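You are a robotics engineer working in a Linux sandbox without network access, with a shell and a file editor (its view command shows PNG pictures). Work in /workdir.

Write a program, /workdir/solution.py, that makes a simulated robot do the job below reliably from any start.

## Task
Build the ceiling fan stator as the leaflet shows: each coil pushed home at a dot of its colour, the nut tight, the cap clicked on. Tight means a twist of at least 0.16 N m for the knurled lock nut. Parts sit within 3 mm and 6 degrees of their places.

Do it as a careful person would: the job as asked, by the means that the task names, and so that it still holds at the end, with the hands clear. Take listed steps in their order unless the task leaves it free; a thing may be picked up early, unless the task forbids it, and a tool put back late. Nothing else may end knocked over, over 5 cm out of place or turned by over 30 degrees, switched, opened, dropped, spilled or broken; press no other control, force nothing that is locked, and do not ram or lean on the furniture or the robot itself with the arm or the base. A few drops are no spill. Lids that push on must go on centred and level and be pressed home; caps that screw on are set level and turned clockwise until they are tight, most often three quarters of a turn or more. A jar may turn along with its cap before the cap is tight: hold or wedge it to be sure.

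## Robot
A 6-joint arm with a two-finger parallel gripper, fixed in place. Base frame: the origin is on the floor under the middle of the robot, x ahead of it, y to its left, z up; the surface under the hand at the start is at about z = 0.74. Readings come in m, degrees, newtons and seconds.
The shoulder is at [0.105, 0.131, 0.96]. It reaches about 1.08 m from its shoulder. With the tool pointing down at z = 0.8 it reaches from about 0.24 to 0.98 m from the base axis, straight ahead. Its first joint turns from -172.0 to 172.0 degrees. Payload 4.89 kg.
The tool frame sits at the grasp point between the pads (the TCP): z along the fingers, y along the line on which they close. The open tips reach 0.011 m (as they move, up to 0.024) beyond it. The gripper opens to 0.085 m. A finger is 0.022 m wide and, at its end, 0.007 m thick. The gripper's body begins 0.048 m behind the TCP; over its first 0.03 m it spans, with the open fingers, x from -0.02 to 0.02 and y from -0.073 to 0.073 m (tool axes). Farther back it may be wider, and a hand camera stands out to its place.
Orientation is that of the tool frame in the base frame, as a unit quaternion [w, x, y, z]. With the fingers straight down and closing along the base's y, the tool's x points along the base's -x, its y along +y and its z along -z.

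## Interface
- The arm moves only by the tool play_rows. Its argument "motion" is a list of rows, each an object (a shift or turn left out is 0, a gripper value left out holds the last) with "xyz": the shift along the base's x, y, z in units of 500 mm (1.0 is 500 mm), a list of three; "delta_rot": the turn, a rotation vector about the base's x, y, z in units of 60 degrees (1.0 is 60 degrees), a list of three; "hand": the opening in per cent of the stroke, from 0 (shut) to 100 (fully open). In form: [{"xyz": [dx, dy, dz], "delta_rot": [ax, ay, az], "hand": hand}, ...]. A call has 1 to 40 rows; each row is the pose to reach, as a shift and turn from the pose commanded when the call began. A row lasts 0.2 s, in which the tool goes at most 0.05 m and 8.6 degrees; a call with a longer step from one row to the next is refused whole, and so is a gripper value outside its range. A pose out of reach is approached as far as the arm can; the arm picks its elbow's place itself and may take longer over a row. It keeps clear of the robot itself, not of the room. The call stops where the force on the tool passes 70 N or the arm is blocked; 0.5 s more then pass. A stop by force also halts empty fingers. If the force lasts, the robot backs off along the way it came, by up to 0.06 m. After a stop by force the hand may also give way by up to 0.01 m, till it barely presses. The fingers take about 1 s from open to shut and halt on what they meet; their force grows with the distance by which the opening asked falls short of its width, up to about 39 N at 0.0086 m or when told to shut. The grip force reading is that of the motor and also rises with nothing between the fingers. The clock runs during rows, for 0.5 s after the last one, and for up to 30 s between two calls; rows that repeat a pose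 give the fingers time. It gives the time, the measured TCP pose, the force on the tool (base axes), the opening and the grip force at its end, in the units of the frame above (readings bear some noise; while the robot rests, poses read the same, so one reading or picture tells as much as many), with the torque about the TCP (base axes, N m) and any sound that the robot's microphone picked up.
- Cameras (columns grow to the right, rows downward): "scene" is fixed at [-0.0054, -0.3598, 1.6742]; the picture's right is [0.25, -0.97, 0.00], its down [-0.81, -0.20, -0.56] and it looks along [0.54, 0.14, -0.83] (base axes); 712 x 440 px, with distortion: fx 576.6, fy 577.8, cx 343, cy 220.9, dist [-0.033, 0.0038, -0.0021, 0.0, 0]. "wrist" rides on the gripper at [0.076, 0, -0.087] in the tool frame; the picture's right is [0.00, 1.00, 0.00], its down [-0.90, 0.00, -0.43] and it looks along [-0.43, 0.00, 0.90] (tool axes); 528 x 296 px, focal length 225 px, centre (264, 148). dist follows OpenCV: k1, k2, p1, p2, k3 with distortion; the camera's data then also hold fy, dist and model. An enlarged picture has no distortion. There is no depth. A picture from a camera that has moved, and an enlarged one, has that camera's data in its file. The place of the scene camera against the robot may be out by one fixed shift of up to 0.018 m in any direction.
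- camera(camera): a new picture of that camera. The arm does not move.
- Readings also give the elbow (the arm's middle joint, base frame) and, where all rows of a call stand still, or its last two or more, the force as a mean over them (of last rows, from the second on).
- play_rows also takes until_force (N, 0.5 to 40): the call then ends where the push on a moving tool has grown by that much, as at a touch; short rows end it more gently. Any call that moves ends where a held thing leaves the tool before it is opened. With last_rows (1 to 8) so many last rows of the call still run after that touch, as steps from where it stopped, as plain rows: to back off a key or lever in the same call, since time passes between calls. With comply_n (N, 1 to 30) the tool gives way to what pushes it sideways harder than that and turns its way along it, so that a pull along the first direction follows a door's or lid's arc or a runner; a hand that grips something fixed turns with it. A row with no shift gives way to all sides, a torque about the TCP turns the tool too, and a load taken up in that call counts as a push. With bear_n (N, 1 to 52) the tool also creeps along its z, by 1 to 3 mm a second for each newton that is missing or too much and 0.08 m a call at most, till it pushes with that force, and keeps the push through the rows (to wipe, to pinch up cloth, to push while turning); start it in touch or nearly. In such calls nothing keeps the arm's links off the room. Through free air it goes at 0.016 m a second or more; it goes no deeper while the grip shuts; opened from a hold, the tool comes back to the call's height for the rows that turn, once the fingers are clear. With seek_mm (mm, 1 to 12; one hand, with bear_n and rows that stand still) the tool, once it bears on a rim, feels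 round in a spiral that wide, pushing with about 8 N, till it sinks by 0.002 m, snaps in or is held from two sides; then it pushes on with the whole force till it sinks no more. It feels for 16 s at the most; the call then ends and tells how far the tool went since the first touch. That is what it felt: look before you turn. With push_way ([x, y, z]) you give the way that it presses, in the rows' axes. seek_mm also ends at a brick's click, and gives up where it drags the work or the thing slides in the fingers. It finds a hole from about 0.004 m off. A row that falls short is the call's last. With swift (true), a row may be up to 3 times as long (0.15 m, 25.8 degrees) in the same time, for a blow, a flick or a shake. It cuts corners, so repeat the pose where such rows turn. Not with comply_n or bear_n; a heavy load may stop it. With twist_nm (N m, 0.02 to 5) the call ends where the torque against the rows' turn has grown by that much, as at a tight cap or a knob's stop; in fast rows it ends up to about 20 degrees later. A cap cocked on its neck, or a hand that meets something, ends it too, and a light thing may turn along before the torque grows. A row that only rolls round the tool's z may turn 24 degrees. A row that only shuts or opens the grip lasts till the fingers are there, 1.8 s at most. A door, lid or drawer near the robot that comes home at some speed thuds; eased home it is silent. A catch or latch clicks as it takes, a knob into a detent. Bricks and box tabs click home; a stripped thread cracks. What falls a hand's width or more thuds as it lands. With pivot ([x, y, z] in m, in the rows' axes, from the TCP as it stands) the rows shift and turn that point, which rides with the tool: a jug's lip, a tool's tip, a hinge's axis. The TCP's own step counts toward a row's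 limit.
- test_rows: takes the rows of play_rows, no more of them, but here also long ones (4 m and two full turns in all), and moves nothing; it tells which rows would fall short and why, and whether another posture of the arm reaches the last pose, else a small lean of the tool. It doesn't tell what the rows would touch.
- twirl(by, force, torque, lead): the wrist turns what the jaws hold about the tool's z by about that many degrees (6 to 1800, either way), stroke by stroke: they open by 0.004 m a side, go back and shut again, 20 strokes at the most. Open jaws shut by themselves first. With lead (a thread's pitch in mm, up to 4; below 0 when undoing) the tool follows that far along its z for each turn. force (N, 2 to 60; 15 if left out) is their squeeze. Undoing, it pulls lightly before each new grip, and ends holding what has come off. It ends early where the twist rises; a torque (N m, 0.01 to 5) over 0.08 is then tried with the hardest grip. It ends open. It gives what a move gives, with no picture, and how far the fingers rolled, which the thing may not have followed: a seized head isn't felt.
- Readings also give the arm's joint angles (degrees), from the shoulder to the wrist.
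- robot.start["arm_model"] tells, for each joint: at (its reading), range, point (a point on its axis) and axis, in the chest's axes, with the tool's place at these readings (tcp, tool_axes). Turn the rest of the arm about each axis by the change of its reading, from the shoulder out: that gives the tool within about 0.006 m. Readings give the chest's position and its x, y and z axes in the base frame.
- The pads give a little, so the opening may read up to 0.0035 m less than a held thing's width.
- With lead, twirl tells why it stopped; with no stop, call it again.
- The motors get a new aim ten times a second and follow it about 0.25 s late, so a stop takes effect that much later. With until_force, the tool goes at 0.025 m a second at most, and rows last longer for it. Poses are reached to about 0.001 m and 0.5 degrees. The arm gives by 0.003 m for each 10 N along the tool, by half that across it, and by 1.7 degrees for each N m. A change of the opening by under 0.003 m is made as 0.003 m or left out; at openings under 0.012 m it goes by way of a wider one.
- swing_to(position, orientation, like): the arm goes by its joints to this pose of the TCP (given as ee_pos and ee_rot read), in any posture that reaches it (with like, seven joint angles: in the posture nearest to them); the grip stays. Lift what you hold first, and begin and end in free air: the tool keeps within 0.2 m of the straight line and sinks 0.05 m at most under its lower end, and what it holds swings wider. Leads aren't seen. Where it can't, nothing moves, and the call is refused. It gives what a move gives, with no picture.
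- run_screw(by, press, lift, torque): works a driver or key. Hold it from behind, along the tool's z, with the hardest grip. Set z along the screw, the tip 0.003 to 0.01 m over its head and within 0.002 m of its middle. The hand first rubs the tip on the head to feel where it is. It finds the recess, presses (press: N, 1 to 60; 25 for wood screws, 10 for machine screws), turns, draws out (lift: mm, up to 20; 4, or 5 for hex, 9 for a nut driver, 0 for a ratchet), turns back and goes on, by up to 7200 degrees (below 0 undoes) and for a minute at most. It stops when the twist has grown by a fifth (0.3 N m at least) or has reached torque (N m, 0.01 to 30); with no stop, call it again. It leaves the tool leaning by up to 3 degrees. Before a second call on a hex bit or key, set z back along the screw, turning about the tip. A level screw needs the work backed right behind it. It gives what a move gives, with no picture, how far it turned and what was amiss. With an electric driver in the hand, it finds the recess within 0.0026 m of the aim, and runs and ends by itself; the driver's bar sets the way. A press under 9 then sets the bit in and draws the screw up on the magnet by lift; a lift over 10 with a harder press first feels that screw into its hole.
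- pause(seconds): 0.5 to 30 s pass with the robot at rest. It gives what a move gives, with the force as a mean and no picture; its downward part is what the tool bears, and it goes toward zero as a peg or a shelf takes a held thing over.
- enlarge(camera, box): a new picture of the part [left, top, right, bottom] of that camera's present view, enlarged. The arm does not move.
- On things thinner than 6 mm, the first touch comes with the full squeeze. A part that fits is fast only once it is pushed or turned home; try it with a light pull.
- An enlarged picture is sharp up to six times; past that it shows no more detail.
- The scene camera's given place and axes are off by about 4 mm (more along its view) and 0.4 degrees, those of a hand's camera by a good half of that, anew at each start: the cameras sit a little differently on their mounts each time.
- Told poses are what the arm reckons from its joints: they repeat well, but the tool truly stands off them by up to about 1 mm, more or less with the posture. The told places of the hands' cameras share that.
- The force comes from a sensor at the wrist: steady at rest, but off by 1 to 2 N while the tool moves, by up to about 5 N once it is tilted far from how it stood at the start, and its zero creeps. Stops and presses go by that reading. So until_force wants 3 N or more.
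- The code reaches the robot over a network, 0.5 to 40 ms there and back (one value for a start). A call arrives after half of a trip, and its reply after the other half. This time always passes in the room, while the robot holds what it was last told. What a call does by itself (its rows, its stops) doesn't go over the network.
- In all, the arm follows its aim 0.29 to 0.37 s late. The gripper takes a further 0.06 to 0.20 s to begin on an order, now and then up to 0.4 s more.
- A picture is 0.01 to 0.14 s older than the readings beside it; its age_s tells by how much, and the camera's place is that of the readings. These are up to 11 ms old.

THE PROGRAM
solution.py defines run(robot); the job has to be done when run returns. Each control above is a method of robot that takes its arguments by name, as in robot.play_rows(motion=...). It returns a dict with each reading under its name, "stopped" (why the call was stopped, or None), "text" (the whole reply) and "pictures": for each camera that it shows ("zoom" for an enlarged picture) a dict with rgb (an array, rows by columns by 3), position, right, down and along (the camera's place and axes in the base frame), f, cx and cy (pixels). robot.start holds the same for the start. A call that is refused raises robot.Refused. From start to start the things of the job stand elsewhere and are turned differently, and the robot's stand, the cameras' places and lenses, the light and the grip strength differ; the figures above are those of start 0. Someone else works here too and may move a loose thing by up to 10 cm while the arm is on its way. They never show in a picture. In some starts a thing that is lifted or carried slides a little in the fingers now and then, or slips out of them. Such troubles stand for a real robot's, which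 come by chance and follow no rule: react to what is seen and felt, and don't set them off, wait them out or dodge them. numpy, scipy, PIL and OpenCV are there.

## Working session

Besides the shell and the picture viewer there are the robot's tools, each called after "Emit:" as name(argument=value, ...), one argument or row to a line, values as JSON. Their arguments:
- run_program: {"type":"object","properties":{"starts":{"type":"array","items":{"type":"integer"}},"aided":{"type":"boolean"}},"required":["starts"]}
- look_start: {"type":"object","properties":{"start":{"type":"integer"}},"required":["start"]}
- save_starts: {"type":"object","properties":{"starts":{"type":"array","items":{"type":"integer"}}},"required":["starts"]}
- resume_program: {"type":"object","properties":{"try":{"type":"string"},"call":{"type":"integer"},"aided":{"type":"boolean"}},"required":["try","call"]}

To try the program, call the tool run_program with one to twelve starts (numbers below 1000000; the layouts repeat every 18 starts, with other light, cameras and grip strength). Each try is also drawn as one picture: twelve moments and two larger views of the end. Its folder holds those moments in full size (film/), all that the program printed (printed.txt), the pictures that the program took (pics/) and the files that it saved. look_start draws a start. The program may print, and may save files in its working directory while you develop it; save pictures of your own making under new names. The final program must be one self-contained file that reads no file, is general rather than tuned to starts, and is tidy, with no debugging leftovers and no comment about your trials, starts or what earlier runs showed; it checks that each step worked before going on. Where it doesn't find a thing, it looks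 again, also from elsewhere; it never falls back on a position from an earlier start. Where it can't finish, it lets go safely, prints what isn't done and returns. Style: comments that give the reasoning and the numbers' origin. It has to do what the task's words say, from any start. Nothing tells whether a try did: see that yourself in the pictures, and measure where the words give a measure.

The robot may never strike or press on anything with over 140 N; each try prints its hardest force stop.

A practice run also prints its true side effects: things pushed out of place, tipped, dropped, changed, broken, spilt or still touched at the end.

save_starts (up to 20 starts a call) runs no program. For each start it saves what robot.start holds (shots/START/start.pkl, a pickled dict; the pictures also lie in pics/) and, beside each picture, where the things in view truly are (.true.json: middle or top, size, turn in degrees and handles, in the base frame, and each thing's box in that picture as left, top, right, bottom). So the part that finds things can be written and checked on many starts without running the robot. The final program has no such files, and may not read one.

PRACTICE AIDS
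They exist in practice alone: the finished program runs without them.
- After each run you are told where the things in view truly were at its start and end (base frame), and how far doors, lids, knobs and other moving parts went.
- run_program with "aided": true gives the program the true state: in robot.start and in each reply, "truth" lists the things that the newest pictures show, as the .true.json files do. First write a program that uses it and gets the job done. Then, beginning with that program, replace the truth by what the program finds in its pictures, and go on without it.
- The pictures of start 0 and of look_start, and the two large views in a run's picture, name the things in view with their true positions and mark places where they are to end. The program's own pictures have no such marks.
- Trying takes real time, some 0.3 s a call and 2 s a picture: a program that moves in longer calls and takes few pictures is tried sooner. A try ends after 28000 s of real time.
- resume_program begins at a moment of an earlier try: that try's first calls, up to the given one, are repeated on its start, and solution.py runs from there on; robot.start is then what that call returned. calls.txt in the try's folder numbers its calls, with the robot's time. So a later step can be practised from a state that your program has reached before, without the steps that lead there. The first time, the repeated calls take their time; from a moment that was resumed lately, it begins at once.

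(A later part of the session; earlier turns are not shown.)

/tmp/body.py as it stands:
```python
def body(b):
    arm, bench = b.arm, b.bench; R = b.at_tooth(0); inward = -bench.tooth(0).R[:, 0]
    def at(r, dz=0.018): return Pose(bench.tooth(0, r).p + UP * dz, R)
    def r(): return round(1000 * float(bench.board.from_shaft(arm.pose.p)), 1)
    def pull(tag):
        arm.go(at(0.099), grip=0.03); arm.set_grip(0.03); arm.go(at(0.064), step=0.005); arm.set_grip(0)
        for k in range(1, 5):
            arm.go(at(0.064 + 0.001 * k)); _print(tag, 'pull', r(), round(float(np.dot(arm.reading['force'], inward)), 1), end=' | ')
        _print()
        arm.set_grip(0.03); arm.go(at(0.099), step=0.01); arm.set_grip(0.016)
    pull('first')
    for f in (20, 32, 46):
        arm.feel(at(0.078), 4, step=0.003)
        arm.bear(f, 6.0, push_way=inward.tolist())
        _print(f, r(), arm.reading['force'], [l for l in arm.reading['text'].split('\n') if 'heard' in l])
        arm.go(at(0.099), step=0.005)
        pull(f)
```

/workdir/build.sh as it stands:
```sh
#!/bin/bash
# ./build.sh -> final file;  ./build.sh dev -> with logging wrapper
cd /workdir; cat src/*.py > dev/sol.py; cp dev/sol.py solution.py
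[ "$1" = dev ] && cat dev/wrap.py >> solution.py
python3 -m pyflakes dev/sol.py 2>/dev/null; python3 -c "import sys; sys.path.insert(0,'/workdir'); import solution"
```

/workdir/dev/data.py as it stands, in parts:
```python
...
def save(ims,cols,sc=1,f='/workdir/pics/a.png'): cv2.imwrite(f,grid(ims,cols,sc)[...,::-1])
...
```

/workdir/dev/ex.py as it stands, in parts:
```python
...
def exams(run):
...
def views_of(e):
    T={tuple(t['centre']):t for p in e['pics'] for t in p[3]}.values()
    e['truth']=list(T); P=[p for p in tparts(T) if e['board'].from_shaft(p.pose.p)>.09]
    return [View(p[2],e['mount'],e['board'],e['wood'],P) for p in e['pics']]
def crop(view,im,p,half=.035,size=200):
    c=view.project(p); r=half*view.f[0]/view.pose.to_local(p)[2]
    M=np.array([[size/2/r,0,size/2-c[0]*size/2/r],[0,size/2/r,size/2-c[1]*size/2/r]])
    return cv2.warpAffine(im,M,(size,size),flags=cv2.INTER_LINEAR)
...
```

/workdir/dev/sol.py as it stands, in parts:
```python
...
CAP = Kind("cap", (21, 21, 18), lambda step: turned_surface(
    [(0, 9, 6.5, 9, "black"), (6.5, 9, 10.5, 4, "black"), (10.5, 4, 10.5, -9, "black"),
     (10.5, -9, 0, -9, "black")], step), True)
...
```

```bash
cd /workdir && cat src/30_stator.py src/32_bench.py src/40_arm.py src/50_eyes.py
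```

```text
# ---------------------------------------------------------------- finding the stator
TABLE_Z = 0.74       # given with the task
CORE_HEIGHT = 0.0757  # top of the core's dots over the table
DOT_RING, DOT_RADIUS = 0.040, 0.005
DOT_COLOURS = ("red", "red", "yellow", "yellow", "blue", "blue") * 2  # anticlockwise from above


def level_grid(centre, half, step):
    """Square grid of points round `centre`, at its height; rows run along y, columns along x."""
    offsets = np.arange(-half, half + step / 2, step)
    x, y = np.meshgrid(centre[0] + offsets, centre[1] + offsets)
    return np.dstack([x, y, np.full_like(x, centre[2])])


def dot_contrasts(rgb):
    r, g, b = np.moveaxis(rgb.astype(np.float32), -1, 0)
    return {"red": r - np.maximum(g, b), "yellow": np.minimum(r, g) - b, "blue": b - np.maximum(r, g)}


def dot_places(centre, phase):
    return centre + DOT_RING * np.array([level(phase + 30 * k) for k in range(12)])


def find_dot_ring(picture, centre, half):
    """Search the level of `centre` for the ring of coloured dots.

    Returns (score, centre, phase), the phase being the heading of the first red dot. The score
    is near 1 when all twelve dots stand out."""
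    step = 0.002
    grid = level_grid(centre, half + DOT_RING, step)
    flat = picture.sample(picture.rgb, grid)
    light = cv2.GaussianBlur(flat.max(-1).astype(np.float32), (0, 0), 8) + 10
    spots = {}
    for name, contrast in dot_contrasts(flat).items():
        spot = cv2.GaussianBlur(contrast, (0, 0), 1.2) - cv2.GaussianBlur(contrast, (0, 0), 3.5)
        spots[name] = np.clip(spot / light / 0.08, -1, 1)
    best = (-1.0, centre, 0.0)
    for phase in range(0, 180, 5):
        shifts = np.rint(dot_places(np.zeros(3), phase)[:, 1::-1] / step).astype(int)
        score = sum(np.roll(spots[name], -shift, (0, 1)) for name, shift in zip(DOT_COLOURS, shifts)) / 12
        score = cv2.GaussianBlur(score, (0, 0), 1.0)
        at = np.unravel_index(score.argmax(), score.shape)
        if score[at] > best[0]:
            best = (float(score[at]), grid[at], float(phase))
    return best


def dot_pixels(picture, centre, phase):
    """{dot number: pixel of its middle} for the dots that show whole and round."""
    found, step = {}, 0.00025
    for k, place in enumerate(dot_places(centre, phase)):
        grid = level_grid(place, 2 * DOT_RADIUS, step)
        if not picture.shows(grid[::20, ::20]).all():
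            continue
        contrast = dot_contrasts(picture.sample(picture.rgb, grid))[DOT_COLOURS[k]]
        mid = len(grid) // 2
        dot, core = np.median(contrast[mid - 8:mid + 8, mid - 8:mid + 8]), np.percentile(contrast, 25)
        labels, _ = ndimage.label(contrast > (dot + core) / 2)
        blob = labels == labels[mid, mid]
        if dot - core < 10 or labels[mid, mid] == 0:
            continue
        radii = 2 * np.sqrt(np.linalg.eigvalsh(np.cov(grid[blob][:, :2].T)))
        if 0.85 * DOT_RADIUS < radii[0] and radii[1] < min(1.2 * DOT_RADIUS, 1.1 * radii[0]):
            found[k] = picture.project(grid[blob].mean(0))
    return found


def adjust_bundle(views, centre, phase, height_error):
    """Fit the stator's place and the hand camera's mounting error to the dots seen in `views`,
    trusting the height of `centre` to `height_error`.

    Returns (centre, phase, mount, rms error in pixels)."""
    def errors(x):
        places = dot_places(x[6:9], np.degrees(x[9]))
        misses = []
        for picture, dots in views:
            picture.pose = picture.told.nudged(x[:6])
            misses.append(picture.project(places[list(dots)]) - np.array(list(dots.values())))
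        # The mount is off by about 2.5 mm and 0.25 degrees; the arm's own errors cost 0.5 px.
        return np.r_[np.concatenate(misses).ravel() / 0.5, x[:3] / 0.0025, x[3:6] / 0.0044,
                     (x[8] - centre[2]) / height_error]

    fit = least_squares(errors, np.r_[np.zeros(6), centre, np.radians(phase)], loss="soft_l1", x_scale=1e-3)
    rms = 0.5 * np.sqrt(np.mean(errors(fit.x)[:-7] ** 2))
    return fit.x[6:9], float(np.degrees(fit.x[9])), fit.x[:6], rms


# ---------------------------------------------------------------- the work board
BOARD_THICKNESS = 0.012
STATOR_RADIUS = 0.075   # to the tips of the teeth
BOARD_RGB = np.array([150.0, 110.0, 60.0])


class Board:
    """The board that the stator stands on: a rectangle low..high in `frame`, whose origin lies
    on the board under the shaft."""

    def __init__(self, core, heading, low, high):
        self.core = core
        self.top = core[2] - CORE_HEIGHT + BOARD_THICKNESS
        self.frame = Pose([core[0], core[1], self.top], turn(UP, heading))
        self.low, self.high = np.array(low), np.array(high)

    @classmethod
    def find(cls, picture, core, phase):
        """Fit the outline to where the light wood ends. The battens hold the stator with its
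        first red dot toward one end, so only a few degrees round `phase` are tried."""
        step, best = 0.001, None
        light = np.log(picture.rgb.astype(np.float32).sum(-1) + 15)
        out, along = np.arange(0.10, 0.42, step), np.arange(-0.11, 0.11, 0.004)
        for heading in phase + np.arange(-3, 3.1, 0.25):
            origin = cls(core, heading, 0, 0).frame.p
            falls = []
            for side in heading + np.array([180, 270, 0, 90]):
                strip = origin + out[:, None, None] * level(side) + along[:, None] * level(side + 90)
                fall = -ndimage.gaussian_filter1d(picture.sample(light, strip), 2, axis=0, order=1)
                fall = np.median(fall * picture.shows(strip, 5), axis=1)
                # The first strong fall is the edge; farther ones belong to the table or the leaflet.
                start = np.argmax(fall > 0.4 * fall.max())
                at = start + fall[start:start + 8].argmax()
                falls.append((fall[at], out[at]))
            strength, reach = np.array(falls).T
            if best is None or strength.sum() > best[0]:
                best = (strength.sum(), cls(core, heading, -reach[:2], reach[2:]))
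        return best[1]

    def inside_by(self, points):
        """How far points lie inside the outline (negative outside)."""
        uv = self.frame.to_local(points)[..., :2]
        return np.minimum(uv - self.low, self.high - uv).min(-1)

    def ground(self, points):
        return np.where(self.inside_by(points) > 0, self.top, self.top - BOARD_THICKNESS)

    def support(self, points):
        """What a part that falls there comes to lie on: the ground or the stator."""
        return np.where(self.from_shaft(points) < STATOR_RADIUS, self.core[2], self.ground(points))

    def from_shaft(self, points):
        return np.linalg.norm((points - self.core)[..., :2], axis=-1)

    def grid(self, step, inset=0.0):
        u, v = np.meshgrid(*[np.linspace(a + inset, b - inset, int((b - a) / step)) for a, b in zip(self.low, self.high)])
        return self.frame.to_world(np.dstack([u, v, np.zeros_like(u)]))


# ---------------------------------------------------------------- the arm
OPEN = 0.085
CAMERA_AT = np.array([0.076, 0.0, -0.087])  # in the tool frame
ROLL_LIMIT = 168.0   # the last joint turns 175 degrees either way; some is kept for corrections


def tip_reach(opening):
    """How far the finger tips stand beyond the TCP. They ride on 57.5 mm links, which gives
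    the stated 11 mm when open and 24 mm when shut."""
    return np.sqrt(0.0575 ** 2 - (opening / 2 - 0.0055) ** 2) - 0.033


class Kinematics:
    """Closed-form inverse kinematics (elbow up, wrist unflipped) from robot.start["arm_model"]."""

    def __init__(self, start):
        model = start["arm_model"]
        base, shoulder, _, elbow, wrist1, wrist2, _ = np.array(model["point"]) + start["chest position"]
        across, wrist2_axis = np.array(model["axis"])[[1, 5]]
        tcp, tool_z = np.array(model["tcp"]) + start["chest position"], np.array(model["tool_axes"])[2]
        self.base = np.array([base[0], base[1], shoulder[2]])
        self.upper_arm = np.linalg.norm(np.cross(elbow - shoulder, across))
        self.forearm = np.linalg.norm(np.cross(wrist1 - elbow, across))
        self.side = (wrist2 - base) @ across
        self.wrist = abs((tcp - wrist2) @ wrist2_axis)
        self.hand = (tcp - wrist2) @ tool_z

    def solve(self, pose):
        """(roll of the last joint, points along the arm from hand to elbow), or None."""
        z = pose.R[:, 2]
        centre = pose.p - self.hand * z
        span = np.linalg.norm((centre - self.base)[:2])
        if span < 2 * self.side:
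            return None
        ahead = level(heading_of(centre - self.base) - np.degrees(np.arcsin(self.side / span)))
        across = np.cross(UP, ahead)
        if abs(z @ across) > 0.94:   # within 20 degrees of the wrist's singular posture
            return None
        wrist2 = centre - self.wrist * unit(np.cross(z, across))
        wrist1 = wrist2 - self.side * across
        reach = wrist1 - self.base
        length = np.linalg.norm(reach)
        # The last 8 mm of reach are left unused: the straight elbow could not correct anything.
        if not 0.25 < length < self.upper_arm + self.forearm - 0.008:
            return None
        along = (self.upper_arm ** 2 - self.forearm ** 2 + length ** 2) / (2 * length)
        lift = np.sqrt(self.upper_arm ** 2 - along ** 2)
        elbow = self.base + unit(reach) * along + np.cross(unit(reach), across) * lift
        roll = np.degrees(np.arctan2(pose.R[:, 0] @ across, pose.R[:, 1] @ across))
        return float(roll), np.array([centre, wrist2, wrist1, elbow])

    def reaches(self, pose):
        solved = self.solve(pose)
        return solved is not None and abs(solved[0]) <= ROLL_LIMIT

    def with_roll(self, p, z, roll):
        """The pose at p whose fingers point along z, with the last joint at `roll`."""
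        centre = p - self.hand * z
        span = max(np.linalg.norm((centre - self.base)[:2]), self.side)
        across = level(heading_of(centre - self.base) - np.degrees(np.arcsin(self.side / span)) + 90)
        y = unit(across - z * (z @ across))
        return Pose(p, turn(z, roll) @ np.column_stack([np.cross(y, z), y, z]))

    def roll_of(self, pose):
        rest = self.with_roll(pose.p, pose.R[:, 2], 0.0).R
        return float(np.degrees(np.arctan2(pose.R[:, 0] @ rest[:, 1], pose.R[:, 0] @ rest[:, 0])))


class Trouble(Exception):
    """A step did not go as planned; the hand is freed and the step tried again."""


class Misfit(Trouble):
    """A part did not go where it belongs; the stator is measured anew before the next try."""


class Stuck(Exception):
    """Trying again would not help."""


class Arm:
    """Absolute poses on top of play_rows, whose rows count from the commanded pose."""

    def __init__(self, robot):
        self.robot = robot
        self.kinematics = Kinematics(robot.start)
        self.reading = robot.start
        self.aim, self.aim_sure = self.pose, True
        self.grip = OPEN
        self.load_width = None   # while a part is held: the opening under which it is gone

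    @property
    def pose(self):
        w, x, y, z = self.reading["ee_rot"]
        return Pose(self.reading["ee_pos"], Rotation.from_quat([x, y, z, w]).as_matrix())

    @property
    def opening(self):
        return self.reading["opening"]

    def heard(self, *sounds):
        lines = [line for line in self.reading["text"].splitlines() if line.startswith("heard")]
        return any(sound in line for line in lines for sound in sounds)

    def take(self, reply):
        """Note the reply of a call after which the commanded pose is only roughly known."""
        self.reading, self.aim_sure = reply, False
        self.aim = self.pose
        return reply

    def play(self, poses, grip=None, **options):
        """Run one row per pose. Returns False if the robot stopped short."""
        self.grip = self.grip if grip is None else float(np.clip(grip, 0, OPEN))
        while poses:
            # A rotation vector flips at half a turn, so a call ends before that.
            turns = [turn_between(self.aim.R, pose.R) for pose in poses[:40]]
            count = next((i for i, t in enumerate(turns) if np.linalg.norm(t) > 165), len(turns))
            rows = [{"xyz": ((pose.p - self.aim.p) / 0.5).tolist(), "delta_rot": (t / 60).tolist(),
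                     "hand": 100 * self.grip / OPEN} for pose, t in zip(poses[:count], turns)]
            self.reading = self.robot.play_rows(motion=rows, **options)
            self.aim, poses = poses[count - 1], poses[count:]
            if self.reading["stopped"] or "bear_n" in options:
                self.take(self.reading)
            if self.load_width and self.opening < self.load_width:
                self.load_width = None
                raise Trouble("the part slipped out of the fingers")
            if self.reading["stopped"]:
                return False
        return True

    def line(self, start, end, step=0.048, via=(), turning=(0, 1)):
        """Poses from start to end by way of the points `via`; the tool turns over the share
        `turning` of the way. The last joint is interpolated by its angle, so that it never takes
        the short way round through its stop."""
        za, zb = start.R[:, 2], end.R[:, 2]
        ra, rb = self.kinematics.roll_of(start), self.kinematics.roll_of(end)
        corners = np.array([start.p, *via, end.p])
        marks = np.r_[0, np.cumsum(np.linalg.norm(np.diff(corners, axis=0), axis=1) + 1e-9)]
        count = max(1, int(np.ceil(marks[-1] / step - 1e-3)))
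        while True:
            shares = np.arange(1, count + 1) / count
            points = np.column_stack([np.interp(shares * marks[-1], marks, c) for c in corners.T])
            poses = [self.kinematics.with_roll(p, unit(za + (zb - za) * s), ra + (rb - ra) * s)
                     for p, s in zip(points, np.interp(shares, turning, (0, 1)))]
            worst = max(np.linalg.norm(turn_between(a.R, b.R)) for a, b in zip([start] + poses, poses))
            if worst <= 8.2:   # a row may turn 8.6 degrees
                return poses
            count = max(count + 1, int(count * worst / 8.2))

    def follow(self, poses, grip=None):
        """Run poses through free air and come to rest. There the measured pose equals the
        commanded one, which removes what a stop by force has left unknown."""
        goal = poses[-1]
        if not self.play(poses + [goal] * 2, grip):
            # Empty fingers that slide off something count as losing it, which does no harm.
            if self.load_width or "held thing" not in self.reading["stopped"]:
                raise Trouble("the arm was " + self.reading["stopped"])
            self.go(goal, step=0.02)
        if not self.aim_sure:
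            self.aim, self.aim_sure = self.pose, True
            if np.linalg.norm(self.pose.p - goal.p) > 0.0004:
                self.go(goal)

    def go(self, goal, grip=None, step=0.048):
        self.follow(self.line(self.aim, goal, step), grip)

    def feel(self, goal, force, step=0.003, creep=0.0):
        """Go toward `goal` till the push has grown by `force`, and return whether it did. The stop
        takes effect 0.3 s late, which against a stiff thing adds 10 N for each millimetre of row,
        so the last `creep` of the way is done in rows of 1 mm."""
        way = goal.p - self.aim.p
        slow = goal.shifted(-way * min(1.0, creep / (np.linalg.norm(way) + 1e-9)))
        poses = self.line(self.aim, slow, step) + (self.line(slow, goal, 0.001) if creep else [])
        return not self.play(poses, until_force=force)

    def bear(self, force, seconds, **options):
        """Push along the fingers with this force."""
        self.play([self.aim] * round(seconds / 0.2), bear_n=force, **options)

        self.load_width = None
        self.play([self.aim], opening)
        return self.opening


# ---------------------------------------------------------------- looking
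SIGHT = unit([-0.225, 0.0, 0.974])   # in the tool frame: a line of sight well over the finger tips


def stance(target, distance, heading, tilt=0.0):
    """The tool pose from which the hand camera sees `target` along SIGHT."""
    R = tool_down(heading, tilt)
    return Pose(target - R @ (SIGHT * distance + CAMERA_AT), R)


class Eyes:
    """The hand camera."""

    def __init__(self, robot, arm):
        self.robot, self.arm = robot, arm
        self.mount = np.zeros(6)
        self.wood = BOARD_RGB
        self.whole = Picture(robot.start["pictures"]["wrist"])
        self.on_tool = arm.pose.inverse() * self.whole.told

    def snap(self, target=None, zoom=1.0):
        """Picture data, enlarged round `target` if there is one."""
        if target is None:
            return self.robot.camera(camera="wrist")["pictures"]["wrist"]
        self.whole.pose = self.arm.pose * self.on_tool
        size = np.array(self.whole.rgb.shape[1::-1])
        half = size / 2 / zoom
        middle = np.clip(self.whole.project(target), half, size - half)
        box = np.r_[middle - half, middle + half].tolist()
        return self.robot.enlarge(camera="wrist", box=box)["pictures"]["zoom"]

    def view(self, target, zoom, board, parts):
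        view = View(self.snap(target, zoom), self.mount, board, self.wood, parts)
        self.wood = view.wood
        return view


def spot_stator(robot, arm, eyes):
    """A first guess (centre, phase) from the scene camera, else from the hand camera up high."""
    middle = np.array([0.55, 0.0, TABLE_Z + CORE_HEIGHT])   # of what the arm can reach
    pictures = list(robot.start["pictures"].values())
    for side in (0.0, -0.35, 0.35, None):
        score, centre, phase = max((find_dot_ring(Picture(data), middle, 0.6) for data in pictures), key=first)
        if score > 0.68:   # the ring scores 0.8 or more, clutter 0.55 at most
            return centre, phase
        if side is not None:
            target = middle + (0, side, 0)
            arm.go(stance(target, 0.42, heading_of(-target)))
            pictures = [eyes.snap(), robot.camera(camera="scene")["pictures"]["scene"]]
    raise Trouble("the stator is not to be seen")


def view_dots(arm, eyes, centre, phase):
    """Four unlike views of the dots, which fix both the stator's place and how the hand camera sits
    on its mount. Returns the views and a better (centre, phase)."""
    home, views = heading_of(-centre), []
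    for distance, swing, tilt, zoom in ((0.32, 60, 0, 2.4), (0.19, 0, 0, 1.5), (0.26, 0, 28, 2), (0.24, -60, 0, 1.9)):
        arm.go(stance(centre, distance, home + swing, tilt), grip=OPEN)
        picture = Picture(eyes.snap(centre, zoom))
        score, seen_at, seen_phase = find_dot_ring(picture, centre, 0.11)
        # The colours repeat after half a turn; the numbering must not jump between views.
        seen_phase += 180 * round((phase - seen_phase) / 180)
        dots = dot_pixels(picture, seen_at, seen_phase) if score > 0.5 else {}
        if len(dots) >= 5:
            centre, phase = seen_at, seen_phase
            views.append((picture, dots))
    if len(views) < 3:
        raise Trouble("the stator's dots do not show")
    centre, phase, _, rms = adjust_bundle(views, centre, phase, 0.01)
    if rms > 1.0:
        raise Trouble("the views of the stator disagree")
    return views, centre, phase


def feel_core_height(arm, centre, phase):
    """Pictures give the height only to a millimetre, so the shut fingers touch a bare tooth."""
    heading = phase + 30 * round((heading_of(-centre) - phase) / 30)
    on_tooth = Pose(centre + level(heading) * 0.066 + UP * tip_reach(0), tool_down(heading))
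    arm.go(on_tooth.shifted(UP * 0.09), grip=0)
    arm.go(on_tooth.shifted(UP * 0.005))
    if not arm.feel(on_tooth.shifted(-UP * 0.005), 4, step=0.001):
        raise Trouble("there is no tooth where the pictures show one")
    arm.bear(5, 1.2)
    height = arm.pose.p[2] - tip_reach(0)
    arm.go(on_tooth.shifted(UP * 0.09))
    return height


def measure_stator(arm, eyes, centre, phase, height=None):
    """The stator's (centre, phase) to a few tenths of a millimetre, which a coil needs to find its tooth."""
    views, centre, phase = view_dots(arm, eyes, centre, phase)
    centre[2] = height or feel_core_height(arm, centre, phase)
    centre, phase, eyes.mount, _ = adjust_bundle(views, centre, phase, 0.00005)
    return centre, phase


def measure_board(arm, eyes, core, phase):
    """The board's outline, from a picture whose rows run along it."""
    across = min((phase + 90, phase - 90), key=lambda heading: level(heading) @ core)
    arm.go(stance(core, 0.46, across), grip=OPEN)
    picture = Picture(eyes.snap(), eyes.mount)
    board = Board.find(picture, core, phase)
    grid = board.grid(0.005)
    eyes.wood = np.median(picture.sample(picture.rgb, grid)[picture.shows(grid)], axis=0)
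    return board
```

```bash
cd /workdir && cat dev/wrap.py dev/resume.py; ls runs | tail -30
```

```text
# ======================= development wrapper (not part of the final file)
import pickle, time, traceback
_run = run
_SKIP = ('clock','ee_pos','ee_rot','force','wrist_torque','opening','grip_force','joint angles','elbow','chest position','chest axes',"joints allow a turn about the tool's z of",'truth','mean force')
_LOG = []; _REC = []; _S = {'truth': [], 'n': 0, 'clock': 0}
def _l(*a):
    _LOG.append(' '.join(str(x) for x in a))
def _r(x, n=1, k=1000): return np.round(np.asarray(x) * k, n).tolist()
class _Robot:
    def __init__(s, r): s.r = r; s.start = r.start; s.Refused = r.Refused
    def __getattr__(s, name):
        f = getattr(s.r, name)
        def call(**kw):
            _S['n'] += 1
            try: r = f(**kw)
            except s.Refused as e: _l('#%d' % _S['n'], name, 'REFUSED', e); raise
            _S['clock'] = r.get('clock', _S['clock'])
            if name in ('camera', 'enlarge'):
                _S['truth'] = r.get('truth', []); _l('#%d' % _S['n'], name)
                _REC.append(('pic', _S['n'], list(r['pictures'].values())[0], _S['truth']))
            else:
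                o = {k: v for k, v in kw.items() if k != 'motion'}
                _l('#%d' % _S['n'], r['clock'], name[:5], len(kw.get('motion', ())), o or '', r['ee_pos'], r['force'], r['wrist_torque'][2], r['opening'], r['grip_force'], [l[:110] for l in r['text'].split('\n') if l.split(':')[0] not in _SKIP] or '')
            return r
        return call
def _hook(owner, name, after):
    f = getattr(owner, name) if not isinstance(owner, dict) else owner[name]
    def g(*a, **k):
        t = time.process_time(); r = f(*a, **k); after(r, time.process_time() - t, *a); return r
    if isinstance(owner, dict): owner[name] = g
    else: setattr(owner, name, g)
def _near(p):
    T = [t for t in _S['truth'] if np.linalg.norm(np.array(t['centre']) - p) < .02 and 'core' not in t['name']]
    return [(t['name'], _r(p - np.array(t['centre'])), t['yaw'], t['tilt']) for t in T[:1]]
def _part(p): return p and '%s %s tilt %.0f yaw %.0f q %.2f rest %d' % (p.kind.name, _r(p.pose.p, 3, 1), np.degrees(np.arccos(min(1, abs(p.pose.R[2, 2])))), heading_of(p.pose.R[:, 0]), p.quality, p.resting)
def _ex(r, t, b, guess):
    _l('* examine', _part(guess), '->', _part(r), r and _near(r.pose.p), '%.1fs' % t); _REC.append(('examine', _S['n'], guess.kind.name, guess.pose.p, r and (r.pose.p, r.pose.R, r.quality, r.resting), b.cloud.astype(np.float32)[np.linalg.norm(b.cloud - guess.pose.p, axis=1) < .3]))
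def _sv(r, t, b, kinds):
    _l('* survey %.1fs cloud' % t, len(b.cloud), 'board', _r(b.board.low), _r(b.board.high)); [_l('   ', _part(p)) for p in sorted(b.parts, key=lambda p: (p.kind.name, -p.quality))]
    _REC.append(('survey', _S['n'], b.cloud.astype(np.float32), b.board.core, b.phase, b.eyes.mount, heading_of(b.board.frame.R[:, 0]), b.board.low, b.board.high, b.eyes.wood))
def _sl(r, t, b):
    P = b.arm.pose; T = [t for t in _S['truth'] if np.linalg.norm(np.array(t['centre']) - P.to_world(b.grasp.in_hand.p)) < .02 and 'core' not in t['name']]
    _l('* load', b.grasp.kind.name, _r(r), [(_r(P.to_local(t['centre']) - b.grasp.in_hand.p), t['tilt']) for t in T[:1]])
    _REC.append(('load', _S['n'], b.grasp.kind.name, (P.p, P.R), (b.grasp.in_hand.p, b.grasp.in_hand.R), (b.grasp.in_hand.p + UP * r, b.grasp.in_hand.R)))
_pick = Builder.pick
def _pk(b, part, g):
    ob = b.bench.obstacles(without=part)
    _l('* pick', part.kind.name, 'final', g.final, 'tilt %.0f' % np.degrees(np.arcsin(-g.pose.R[2, 0])), 'w', _r(g.width), 'open', _r(g.opening), 'gap', _r(ob.approach_gap(g.pose, g.opening, -1)), 'skew %.0f lean %.0f' % (g.pinch.skew, np.degrees(np.arcsin(g.pose.R[2, 1]))), 'then %.0f' % g.set_down_tilt(), 'roll %.0f' % b.arm.kinematics.roll_of(g.pose))
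    return _pick(b, part, g)
Builder.pick = _pk
_hook(Bench, 'examine', _ex); _hook(Bench, 'survey', _sv); _hook(Builder, 'see_load', _sl)
_hook(Builder, 'press', lambda r, t, *a: _l('* press', a[1].name, _r(r)))
_hook(Builder, 'holds_twist', lambda r, t, *a: _l('* twist', r))
_hook(Builder, 'mount_coil', lambda r, t, b, n: _l('* MOUNTED', n, _r(b.coil_shift)))
_hook(globals(), 'plan_set_down', lambda r, t, *a: _l('* set_down', r and _r(r.p, 3, 1), '%.1fs' % t))
_hook(globals(), 'measure_stator', lambda r, t, a, e, *x: _l('* stator', _r(r[0]), round(r[1], 2), _r(e.mount, 2)))
_letgo = Builder.let_go
def _lg(b, by):
    if b.grasp.kind.is_round and hasattr(b.robot, 'camera'): _l('* let go', b.grasp.kind.name, _r(b.arm.pose.to_world(b.grasp.in_hand.p) - b.core - UP * b.grasp.kind.half[2]))
    return _letgo(b, by)
Builder.let_go = _lg
_print = print
def print(*a): _print(_S['n'], *[str(x)[:90] for x in a]); _l('* PRINT', *a)
def run(robot):
    try: _run(_Robot(robot))
    except BaseException: _l(traceback.format_exc()); _print(traceback.format_exc()[-600:])
    finally:
        try:
            P = robot.camera(camera='scene'); T = P.get('truth', []); sv = [r for r in _REC if r[0] == 'survey'][0]
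            _l('* END', [(t['name'][:3], round(1000 * float(np.linalg.norm((np.array(t['centre']) - sv[3])[:2])), 1), round(1000 * float(t['centre'][2] - sv[3][2]), 1), t['tilt']) for t in T])
        except BaseException: pass
        open('log.txt', 'w').write('\n'.join(_LOG) + '\n'); pickle.dump(_REC, open('rec.pkl', 'wb'))
# python3 dev/resume.py 014_start4 body.py  -> solution.py for resume_program; body defines body(b)
import sys,os; sys.path.insert(0,'/workdir/dev')
os.system('/workdir/build.sh dev')
from rec import *
run,body=sys.argv[1:3]
R=pickle.load(open(f'/workdir/runs/{run}/rec.pkl','rb'))
_,_,cloud,core,phase,mount,hd,low,high,wood=[r for r in R if r[0]=='survey'][0]
st=pickle.load(open('/workdir/shots/0/start.pkl','rb'))
L=lambda a: np.asarray(a,float).tolist()
big=np.round(cloud[(cloud[:,2]>0.79)&(np.linalg.norm((cloud-core)[:,:2],axis=1)>.1)][::4].astype(float),3)
src=open('/workdir/solution.py').read()+f'''
_ARM = {dict((k,(L(v) if not isinstance(v,str) else v)) for k,v in st['arm_model'].items() if k in ('point','axis','tcp','tool_axes'))!r}
def _run(robot):
    robot.start = dict(robot.start); robot.start.setdefault('arm_model', _ARM)
    robot.start['pictures'] = robot.camera(camera='wrist')['pictures']
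    b = Builder(robot); b.core = np.array({L(core)}); b.eyes.mount = np.array({L(mount)}); b.eyes.wood = np.array({L(wood)})
    b.arm.grip = b.arm.opening; b.arm.aim_sure = False
    b.bench = Bench(b.arm, b.eyes, Board(b.core, {hd}, {L(low)}, {L(high)}), {phase})
    b.bench.cloud = np.array({big.tolist()})
    _REC.append(('survey', 0, b.bench.cloud, b.core, b.bench.phase, b.eyes.mount, {hd}, b.bench.board.low, b.bench.board.high, b.eyes.wood))
    body(b)
'''+open(body).read()
open('/workdir/solution.py','w').write(src)
015_start4
016_start1
016_start4
016_start7
016_start8
016_start9
017_start0
017_start10
017_start11
017_start12
017_start13
017_start15
017_start16
017_start3
017_start5
017_start6
017_start7
017_start9
018_start23
018_start24
018_start25
018_start28
018_start29
018_start30
018_start32
018_start33
018_start35
018_start37
018_start38
018_start52
```

```bash
cd /workdir && cat dev/ex.py dev/rec.py dev/t_exam.py dev/data.py; grep '^\* ' runs/018_start23/log.txt | grep -n -i 'cap\|PRINT' | cut -c1-170 | head -70
```

```text
# replay of examine records:  exams(run) -> list of dict(n, kind, guess, res, pics, truth, cloud)
import sys; sys.path.insert(0,'/workdir/dev')
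from rec import *
NAME={'joint cup':'joint cup','shaft spacer':'spacer','shaft bearing':'bearing','fibre washer':'washer','knurled lock nut':'nut'}
def tparts(T):
    out=[]
    for t in T:
        n=NAME.get(t['name'],t['name'])
        if n in KN: out.append(Part(KN[n],Pose(t['centre'],turn(UP,t['yaw'])),1,True))
    return out
def exams(run):
    R,board,mount,wood=load(run); out=[]
    for i,r in enumerate(R):
        if r[0]=='examine':
            pics=[x for x in R[:i] if x[0]=='pic']
            # a failed examine may be followed by a scan pair
            k=max(j for j in range(len(pics)) if pics[j][2]['f']>600 and j>=2 and abs(pics[j-1][2]['f']-450)<25)
            out.append(dict(n=r[1],kind=KN[r[2]],guess=r[3],res=r[4],pics=pics[k-2:k+1],cloud=r[5],board=board,mount=mount,wood=wood,run=run))
    return out
def views_of(e):
    T={tuple(t['centre']):t for p in e['pics'] for t in p[3]}.values()
    e['truth']=list(T); P=[p for p in tparts(T) if e['board'].from_shaft(p.pose.p)>.09]
    return [View(p[2],e['mount'],e['board'],e['wood'],P) for p in e['pics']]
def crop(view,im,p,half=.035,size=200):
    c=view.project(p); r=half*view.f[0]/view.pose.to_local(p)[2]
    M=np.array([[size/2/r,0,size/2-c[0]*size/2/r],[0,size/2/r,size/2-c[1]*size/2/r]])
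    return cv2.warpAffine(im,M,(size,size),flags=cv2.INTER_LINEAR)
def ev(view,m): return np.dstack([((view.evidence(m)+1)*127).astype(np.uint8)]*3)
import sys; sys.path.insert(0,'/workdir/dev')
import pickle, glob
from sol import *; from data import *
KN={k.name:k for k in KINDS}
def load(run):
    R=pickle.load(open(glob.glob(f'/workdir/runs/{run}/rec.pkl')[0],'rb'))
    sv=[r for r in R if r[0]=='survey']
    if not sv: return R,None,None,None
    _,_,cloud,core,phase,mount,hd,low,high,wood=sv[0]
    return R,Board(core,hd,low,high),mount,wood
def outline(im,view,kind,pose,col,k=1,off=(0,0)):
    h=kind.half
    if kind.is_round:
        a=np.linspace(0,2*np.pi,40); L=[np.c_[h[0]*np.cos(a),h[0]*np.sin(a),np.full(40,z)] for z in (h[2],-h[2])]
    else: L=[np.array([[x,-1,-1],[x,1,-1],[x,1,1],[x,-1,1],[x,-1,-1]])*h for x in (1,-1)]
    for l in L:
        q=(view.project(pose.to_world(l))-off+.5)*k-.5
        cv2.polylines(im,[np.rint(q*16).astype(np.int32)],False,col,1,cv2.LINE_AA,4)
    return im
def loads(run):
    R,board,mount,wood=load(run); out=[]
    for i,r in enumerate(R):
        if r[0]=='load':
            pic=[x for x in R[:i] if x[0]=='pic'][-1]
            out.append((r[1],KN[r[2]],Pose(*r[3]),Pose(*r[4]),Pose(*r[5]),View(pic[2],mount,board,wood,[Part(KN[r[2]],Pose(*r[3])*Pose(*r[4]),1,True)]),pic[3]))
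    return out
# refit all recorded close looks;  prints error vs truth and quality
import os; os.environ['OMP_NUM_THREADS']='1'; os.environ['OPENBLAS_NUM_THREADS']='1'
import sys; sys.path.insert(0,'/workdir/dev')
from ex import *
from multiprocessing import Pool
cv2.setNumThreads(1)
def one(run):
    out=[]; seen=[]
    for e in exams(run):
        key=(e['kind'].name,tuple((e['guess']*100).round()))
        if key in seen: continue
        seen.append(key)
        V=views_of(e); k=e['kind']; b=e['board']
        g=e['res'][0] if e['res'] else e['guess']
        part=fit_part(k,V,np.r_[g[:2],b.support(g)],b,True)
        T=[t for t in e['truth'] if NAME.get(t['name'],t['name'])==k.name and np.linalg.norm(part.pose.p-t['centre'])<.03]
        t=T[0] if T else None
        out.append((run,e['n'],k.name,part.pose.p,part.pose.R,part.quality,part.resting,t,b.from_shaft(part.pose.p),e['res'] and e['res'][2]))
    return out
if __name__=='__main__':
    runs=sorted(r.split('/')[-2] for pat in sys.argv[1:] for r in glob.glob(f'/workdir/runs/{pat}/rec.pkl'))
    O=sum(Pool(2).map(one,runs,1),[]); pickle.dump(O,open('/tmp/exam.pkl','wb'))
import pickle,glob,numpy as np,cv2
def get(s):
    f=sorted(glob.glob(f'/workdir/runs/*_start{s}/data.pkl'))[-1]
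    return pickle.load(open(f,'rb'))
def grid(ims,cols,sc=1):
    ims=[cv2.resize(np.ascontiguousarray(i if i.ndim==3 else np.dstack([i]*3)),None,fx=sc,fy=sc,interpolation=cv2.INTER_AREA if sc<1 else cv2.INTER_NEAREST) for i in ims]
    h=max(i.shape[0] for i in ims); w=max(i.shape[1] for i in ims)
    ims=[cv2.copyMakeBorder(i,0,h-i.shape[0],0,w-i.shape[1],0) for i in ims]
    while len(ims)%cols: ims.append(np.zeros_like(ims[0]))
    return np.vstack([np.hstack(ims[i:i+cols]) for i in range(0,len(ims),cols)])
def save(ims,cols,sc=1,f='/workdir/pics/a.png'): cv2.imwrite(f,grid(ims,cols,sc)[...,::-1])
def hview(pic,P,lo=0.73,hi=0.83):
    uv=np.rint(pic.project(P)).astype(int); h,w=pic.rgb.shape[:2]; ok=(uv>=0).all(1)&(uv[:,0]<w)&(uv[:,1]<h)
    g=np.zeros((h,w),np.uint8); m=np.zeros((h,w),bool); g[uv[ok,1],uv[ok,0]]=np.clip((P[ok,2]-lo)/(hi-lo)*255,0,255); m[uv[ok,1],uv[ok,0]]=1
    return cv2.applyColorMap(g,cv2.COLORMAP_TURBO)[...,::-1]*m[...,None].astype(np.uint8)
94:* PRINT Trying again: the part slipped out of the fingers
105:* PRINT Trying again: the part slipped out of the fingers
120:* examine cap [0.406, -0.55, 0.761] tilt 0 yaw 121 q 0.64 rest 1 -> cap [0.406, -0.55, 0.761] tilt 0 yaw -0 q 0.79 rest 1 [] 0.6s
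121:* pick cap final False tilt 20 w 21.0 open 33.0 gap 4.3 skew 0 lean -0 then 20 roll 72
123:* PRINT Trying again: the part slipped out of the fingers
124:* examine cap [0.395, -0.572, 0.749] tilt 0 yaw -139 q 0.72 rest 1 -> cap [0.394, -0.572, 0.749] tilt 0 yaw -103 q 0.55 rest 1 [] 0.5s
125:* pick cap final False tilt -30 w 21.0 open 33.0 gap 2.3 skew 0 lean -0 then -30 roll 80
127:* let go cap [-263.3, -140.3, -63.6]
128:* examine cap [0.437, -0.557, 0.761] tilt 0 yaw 38 q 1.00 rest 1 -> cap [0.435, -0.557, 0.762] tilt 90 yaw -153 q 0.41 rest 1 [] 0.5s
129:* pick cap final False tilt -0 w 21.0 open 33.0 gap 6.0 skew 0 lean -0 then -0 roll -4
131:* let go cap [-263.4, -140.3, -62.6]
132:* examine cap [0.436, -0.557, 0.762] tilt 90 yaw 98 q 1.00 rest 1 -> cap [0.436, -0.557, 0.762] tilt 90 yaw -70 q 0.40 rest 1 [] 0.5s
133:* pick cap final False tilt 33 w 21.0 open 33.0 gap 4.0 skew 0 lean -0 then -57 roll 107
135:* let go cap [-233.2, -110.3, -60.5]
136:* examine cap [0.467, -0.527, 0.764] tilt 0 yaw 161 q 1.00 rest 1 -> cap [0.465, -0.528, 0.762] tilt 90 yaw -10 q 0.70 rest 1 [] 0.5s
137:* pick cap final False tilt 33 w 21.0 open 33.0 gap 4.0 skew 0 lean -0 then -57 roll 40
139:* let go cap [-222.3, -80.8, -60.4]
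140:* examine cap [0.477, -0.498, 0.764] tilt 0 yaw 164 q 1.00 rest 1 -> cap [0.477, -0.498, 0.762] tilt 90 yaw 31 q 0.40 rest 1 [] 0.5s
141:* pick cap final False tilt 33 w 21.0 open 33.0 gap 4.0 skew 0 lean -0 then -57 roll -4
143:* let go cap [-241.1, -62.0, -60.7]
144:* PRINT Trying again: the cap will not stand
145:* examine cap [0.459, -0.479, 0.764] tilt 0 yaw 164 q 1.00 rest 1 -> cap [0.458, -0.481, 0.762] tilt 90 yaw -14 q 0.73 rest 1 [] 0.5s
146:* pick cap final False tilt 33 w 21.0 open 33.0 gap 4.0 skew 0 lean -0 then -57 roll 46
148:* let go cap [-230.2, -32.7, -60.5]
149:* examine cap [0.47, -0.45, 0.764] tilt 0 yaw 46 q 1.00 rest 1 -> cap [0.47, -0.45, 0.761] tilt 0 yaw -0 q 0.66 rest 1 [] 0.5s
150:* pick cap final True tilt -0 w 21.0 open 33.0 gap 7.7 skew 0 lean 0 then -0 roll -30
151:* PRINT Trying again: the cap does not go onto the shaft
153:* let go cap [-142.4, -20.2, -63.4]
155:* examine cap [0.557, -0.437, 0.761] tilt 0 yaw 51 q 1.00 rest 1 -> cap [0.558, -0.437, 0.761] tilt 0 yaw -0 q 0.63 rest 1 [] 0.5s
156:* pick cap final True tilt -0 w 21.0 open 33.0 gap 7.8 skew 0 lean 0 then 0 roll -23
157:* PRINT Trying again: the cap does not go onto the shaft
159:* let go cap [-141.5, -19.7, -63.8]
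161:* examine cap [0.558, -0.437, 0.761] tilt 0 yaw 52 q 1.00 rest 1 -> cap [0.558, -0.437, 0.762] tilt 90 yaw 19 q 0.62 rest 1 [] 0.5s
162:* pick cap final False tilt 33 w 21.0 open 33.0 gap 3.6 skew 0 lean -0 then -57 roll 20
164:* let go cap [-149.5, 8.0, -62.7]
165:* examine cap [0.55, -0.409, 0.762] tilt 0 yaw -7 q 1.00 rest 1 -> cap [0.552, -0.41, 0.762] tilt 90 yaw 175 q 0.80 rest 1 [] 0.5s
166:* pick cap final False tilt -56 w 21.0 open 33.0 gap 4.3 skew 0 lean -0 then 34 roll 20
168:* let go cap [-160.5, -41.1, -62.4]
169:* examine cap [0.539, -0.458, 0.762] tilt 0 yaw 80 q 1.00 rest 1 -> cap [0.539, -0.458, 0.761] tilt 0 yaw -0 q 0.60 rest 1 [] 0.5s
170:* pick cap final True tilt -0 w 21.0 open 33.0 gap 7.8 skew 0 lean 0 then 0 roll 5
171:* PRINT Trying again: the cap does not go onto the shaft
173:* let go cap [-132.0, -49.2, -63.6]
175:* examine cap [0.568, -0.466, 0.761] tilt 0 yaw 80 q 1.00 rest 1 -> cap [0.568, -0.467, 0.761] tilt 0 yaw 0 q 0.62 rest 1 [] 0.5s
176:* pick cap final True tilt -0 w 21.0 open 33.0 gap 7.8 skew 0 lean 0 then 0 roll -39
177:* PRINT Trying again: the cap does not go onto the shaft
179:* let go cap [-137.9, -43.2, -64.2]
181:* examine cap [0.562, -0.46, 0.76] tilt 0 yaw 81 q 1.00 rest 1 -> cap [0.562, -0.46, 0.761] tilt 0 yaw -0 q 0.64 rest 1 [] 0.5s
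182:* pick cap final True tilt -0 w 21.0 open 33.0 gap 6.7 skew 0 lean 0 then 0 roll -24
183:* PRINT Trying again: the cap does not go onto the shaft
185:* let go cap [-128.6, -51.6, -63.9]
187:* examine cap [0.571, -0.469, 0.761] tilt 0 yaw 81 q 1.00 rest 1 -> cap [0.572, -0.469, 0.761] tilt 0 yaw -0 q 0.64 rest 1 [] 0.5s
188:* pick cap final True tilt 0 w 21.0 open 33.0 gap 7.8 skew 0 lean 0 then 0 roll -39
189:* PRINT Trying again: the cap does not go onto the shaft
191:* let go cap [-123.3, -59.0, -64.1]
193:* examine cap [0.577, -0.476, 0.76] tilt 0 yaw 80 q 1.00 rest 1 -> cap [0.577, -0.476, 0.761] tilt 0 yaw 0 q 0.66 rest 1 [] 0.5s
194:* pick cap final True tilt 0 w 21.0 open 33.0 gap 6.9 skew 0 lean 0 then 0 roll -39
195:* PRINT Trying again: the part slipped out of the fingers
196:* examine cap [0.598, -0.493, 0.761] tilt 0 yaw 140 q 0.62 rest 1 -> cap [0.598, -0.492, 0.762] tilt 90 yaw 19 q 0.79 rest 1 [] 0.5s
197:* pick cap final False tilt -0 w 21.0 open 33.0 gap 7.0 skew 0 lean 15 then -0 roll 13
199:* let go cap [-133.2, -88.3, -60.7]
200:* examine cap [0.567, -0.506, 0.764] tilt 90 yaw 48 q 1.00 rest 1 -> cap [0.564, -0.506, 0.762] tilt 90 yaw 50 q 0.86 rest 1 [] 0.5s
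201:* pick cap final False tilt 33 w 21.0 open 33.0 gap 4.0 skew 0 lean -0 then -57 roll -17
203:* let go cap [-151.0, -70.3, -60.7]
204:* examine cap [0.549, -0.488, 0.764] tilt 0 yaw -102 q 1.00 rest 1 -> cap [0.549, -0.488, 0.761] tilt 0 yaw 0 q 0.84 rest 1 [] 0.5s
205:* pick cap final True tilt 0 w 21.0 open 33.0 gap 7.8 skew 0 lean -0 then -0 roll 4
206:* let go cap [-0.1, 0.6, 58.2]
207:* press cap 0.0
208:* PRINT The stator is built.
```

```bash
cd /workdir && cat > /tmp/c1.py <<'E'
import sys; sys.path.insert(0,'/workdir/dev')
from ex import *
E=[e for e in exams('018_start23') if e['kind'] is CAP]
ims=[]
for i,e in enumerate(E):
    V=views_of(e); p=e['res'][0]
    for v in (V[0],V[2]):
        im=crop(v,(255*(v.rgb/255.)**.55).astype(np.uint8),p,.022,150)
        cv2.putText(im,str(i),(2,14),0,.5,(255,255,255),1); ims.append(im)
save(ims,10)
E
python3 /tmp/c1.py
```

```text
(no output)
```

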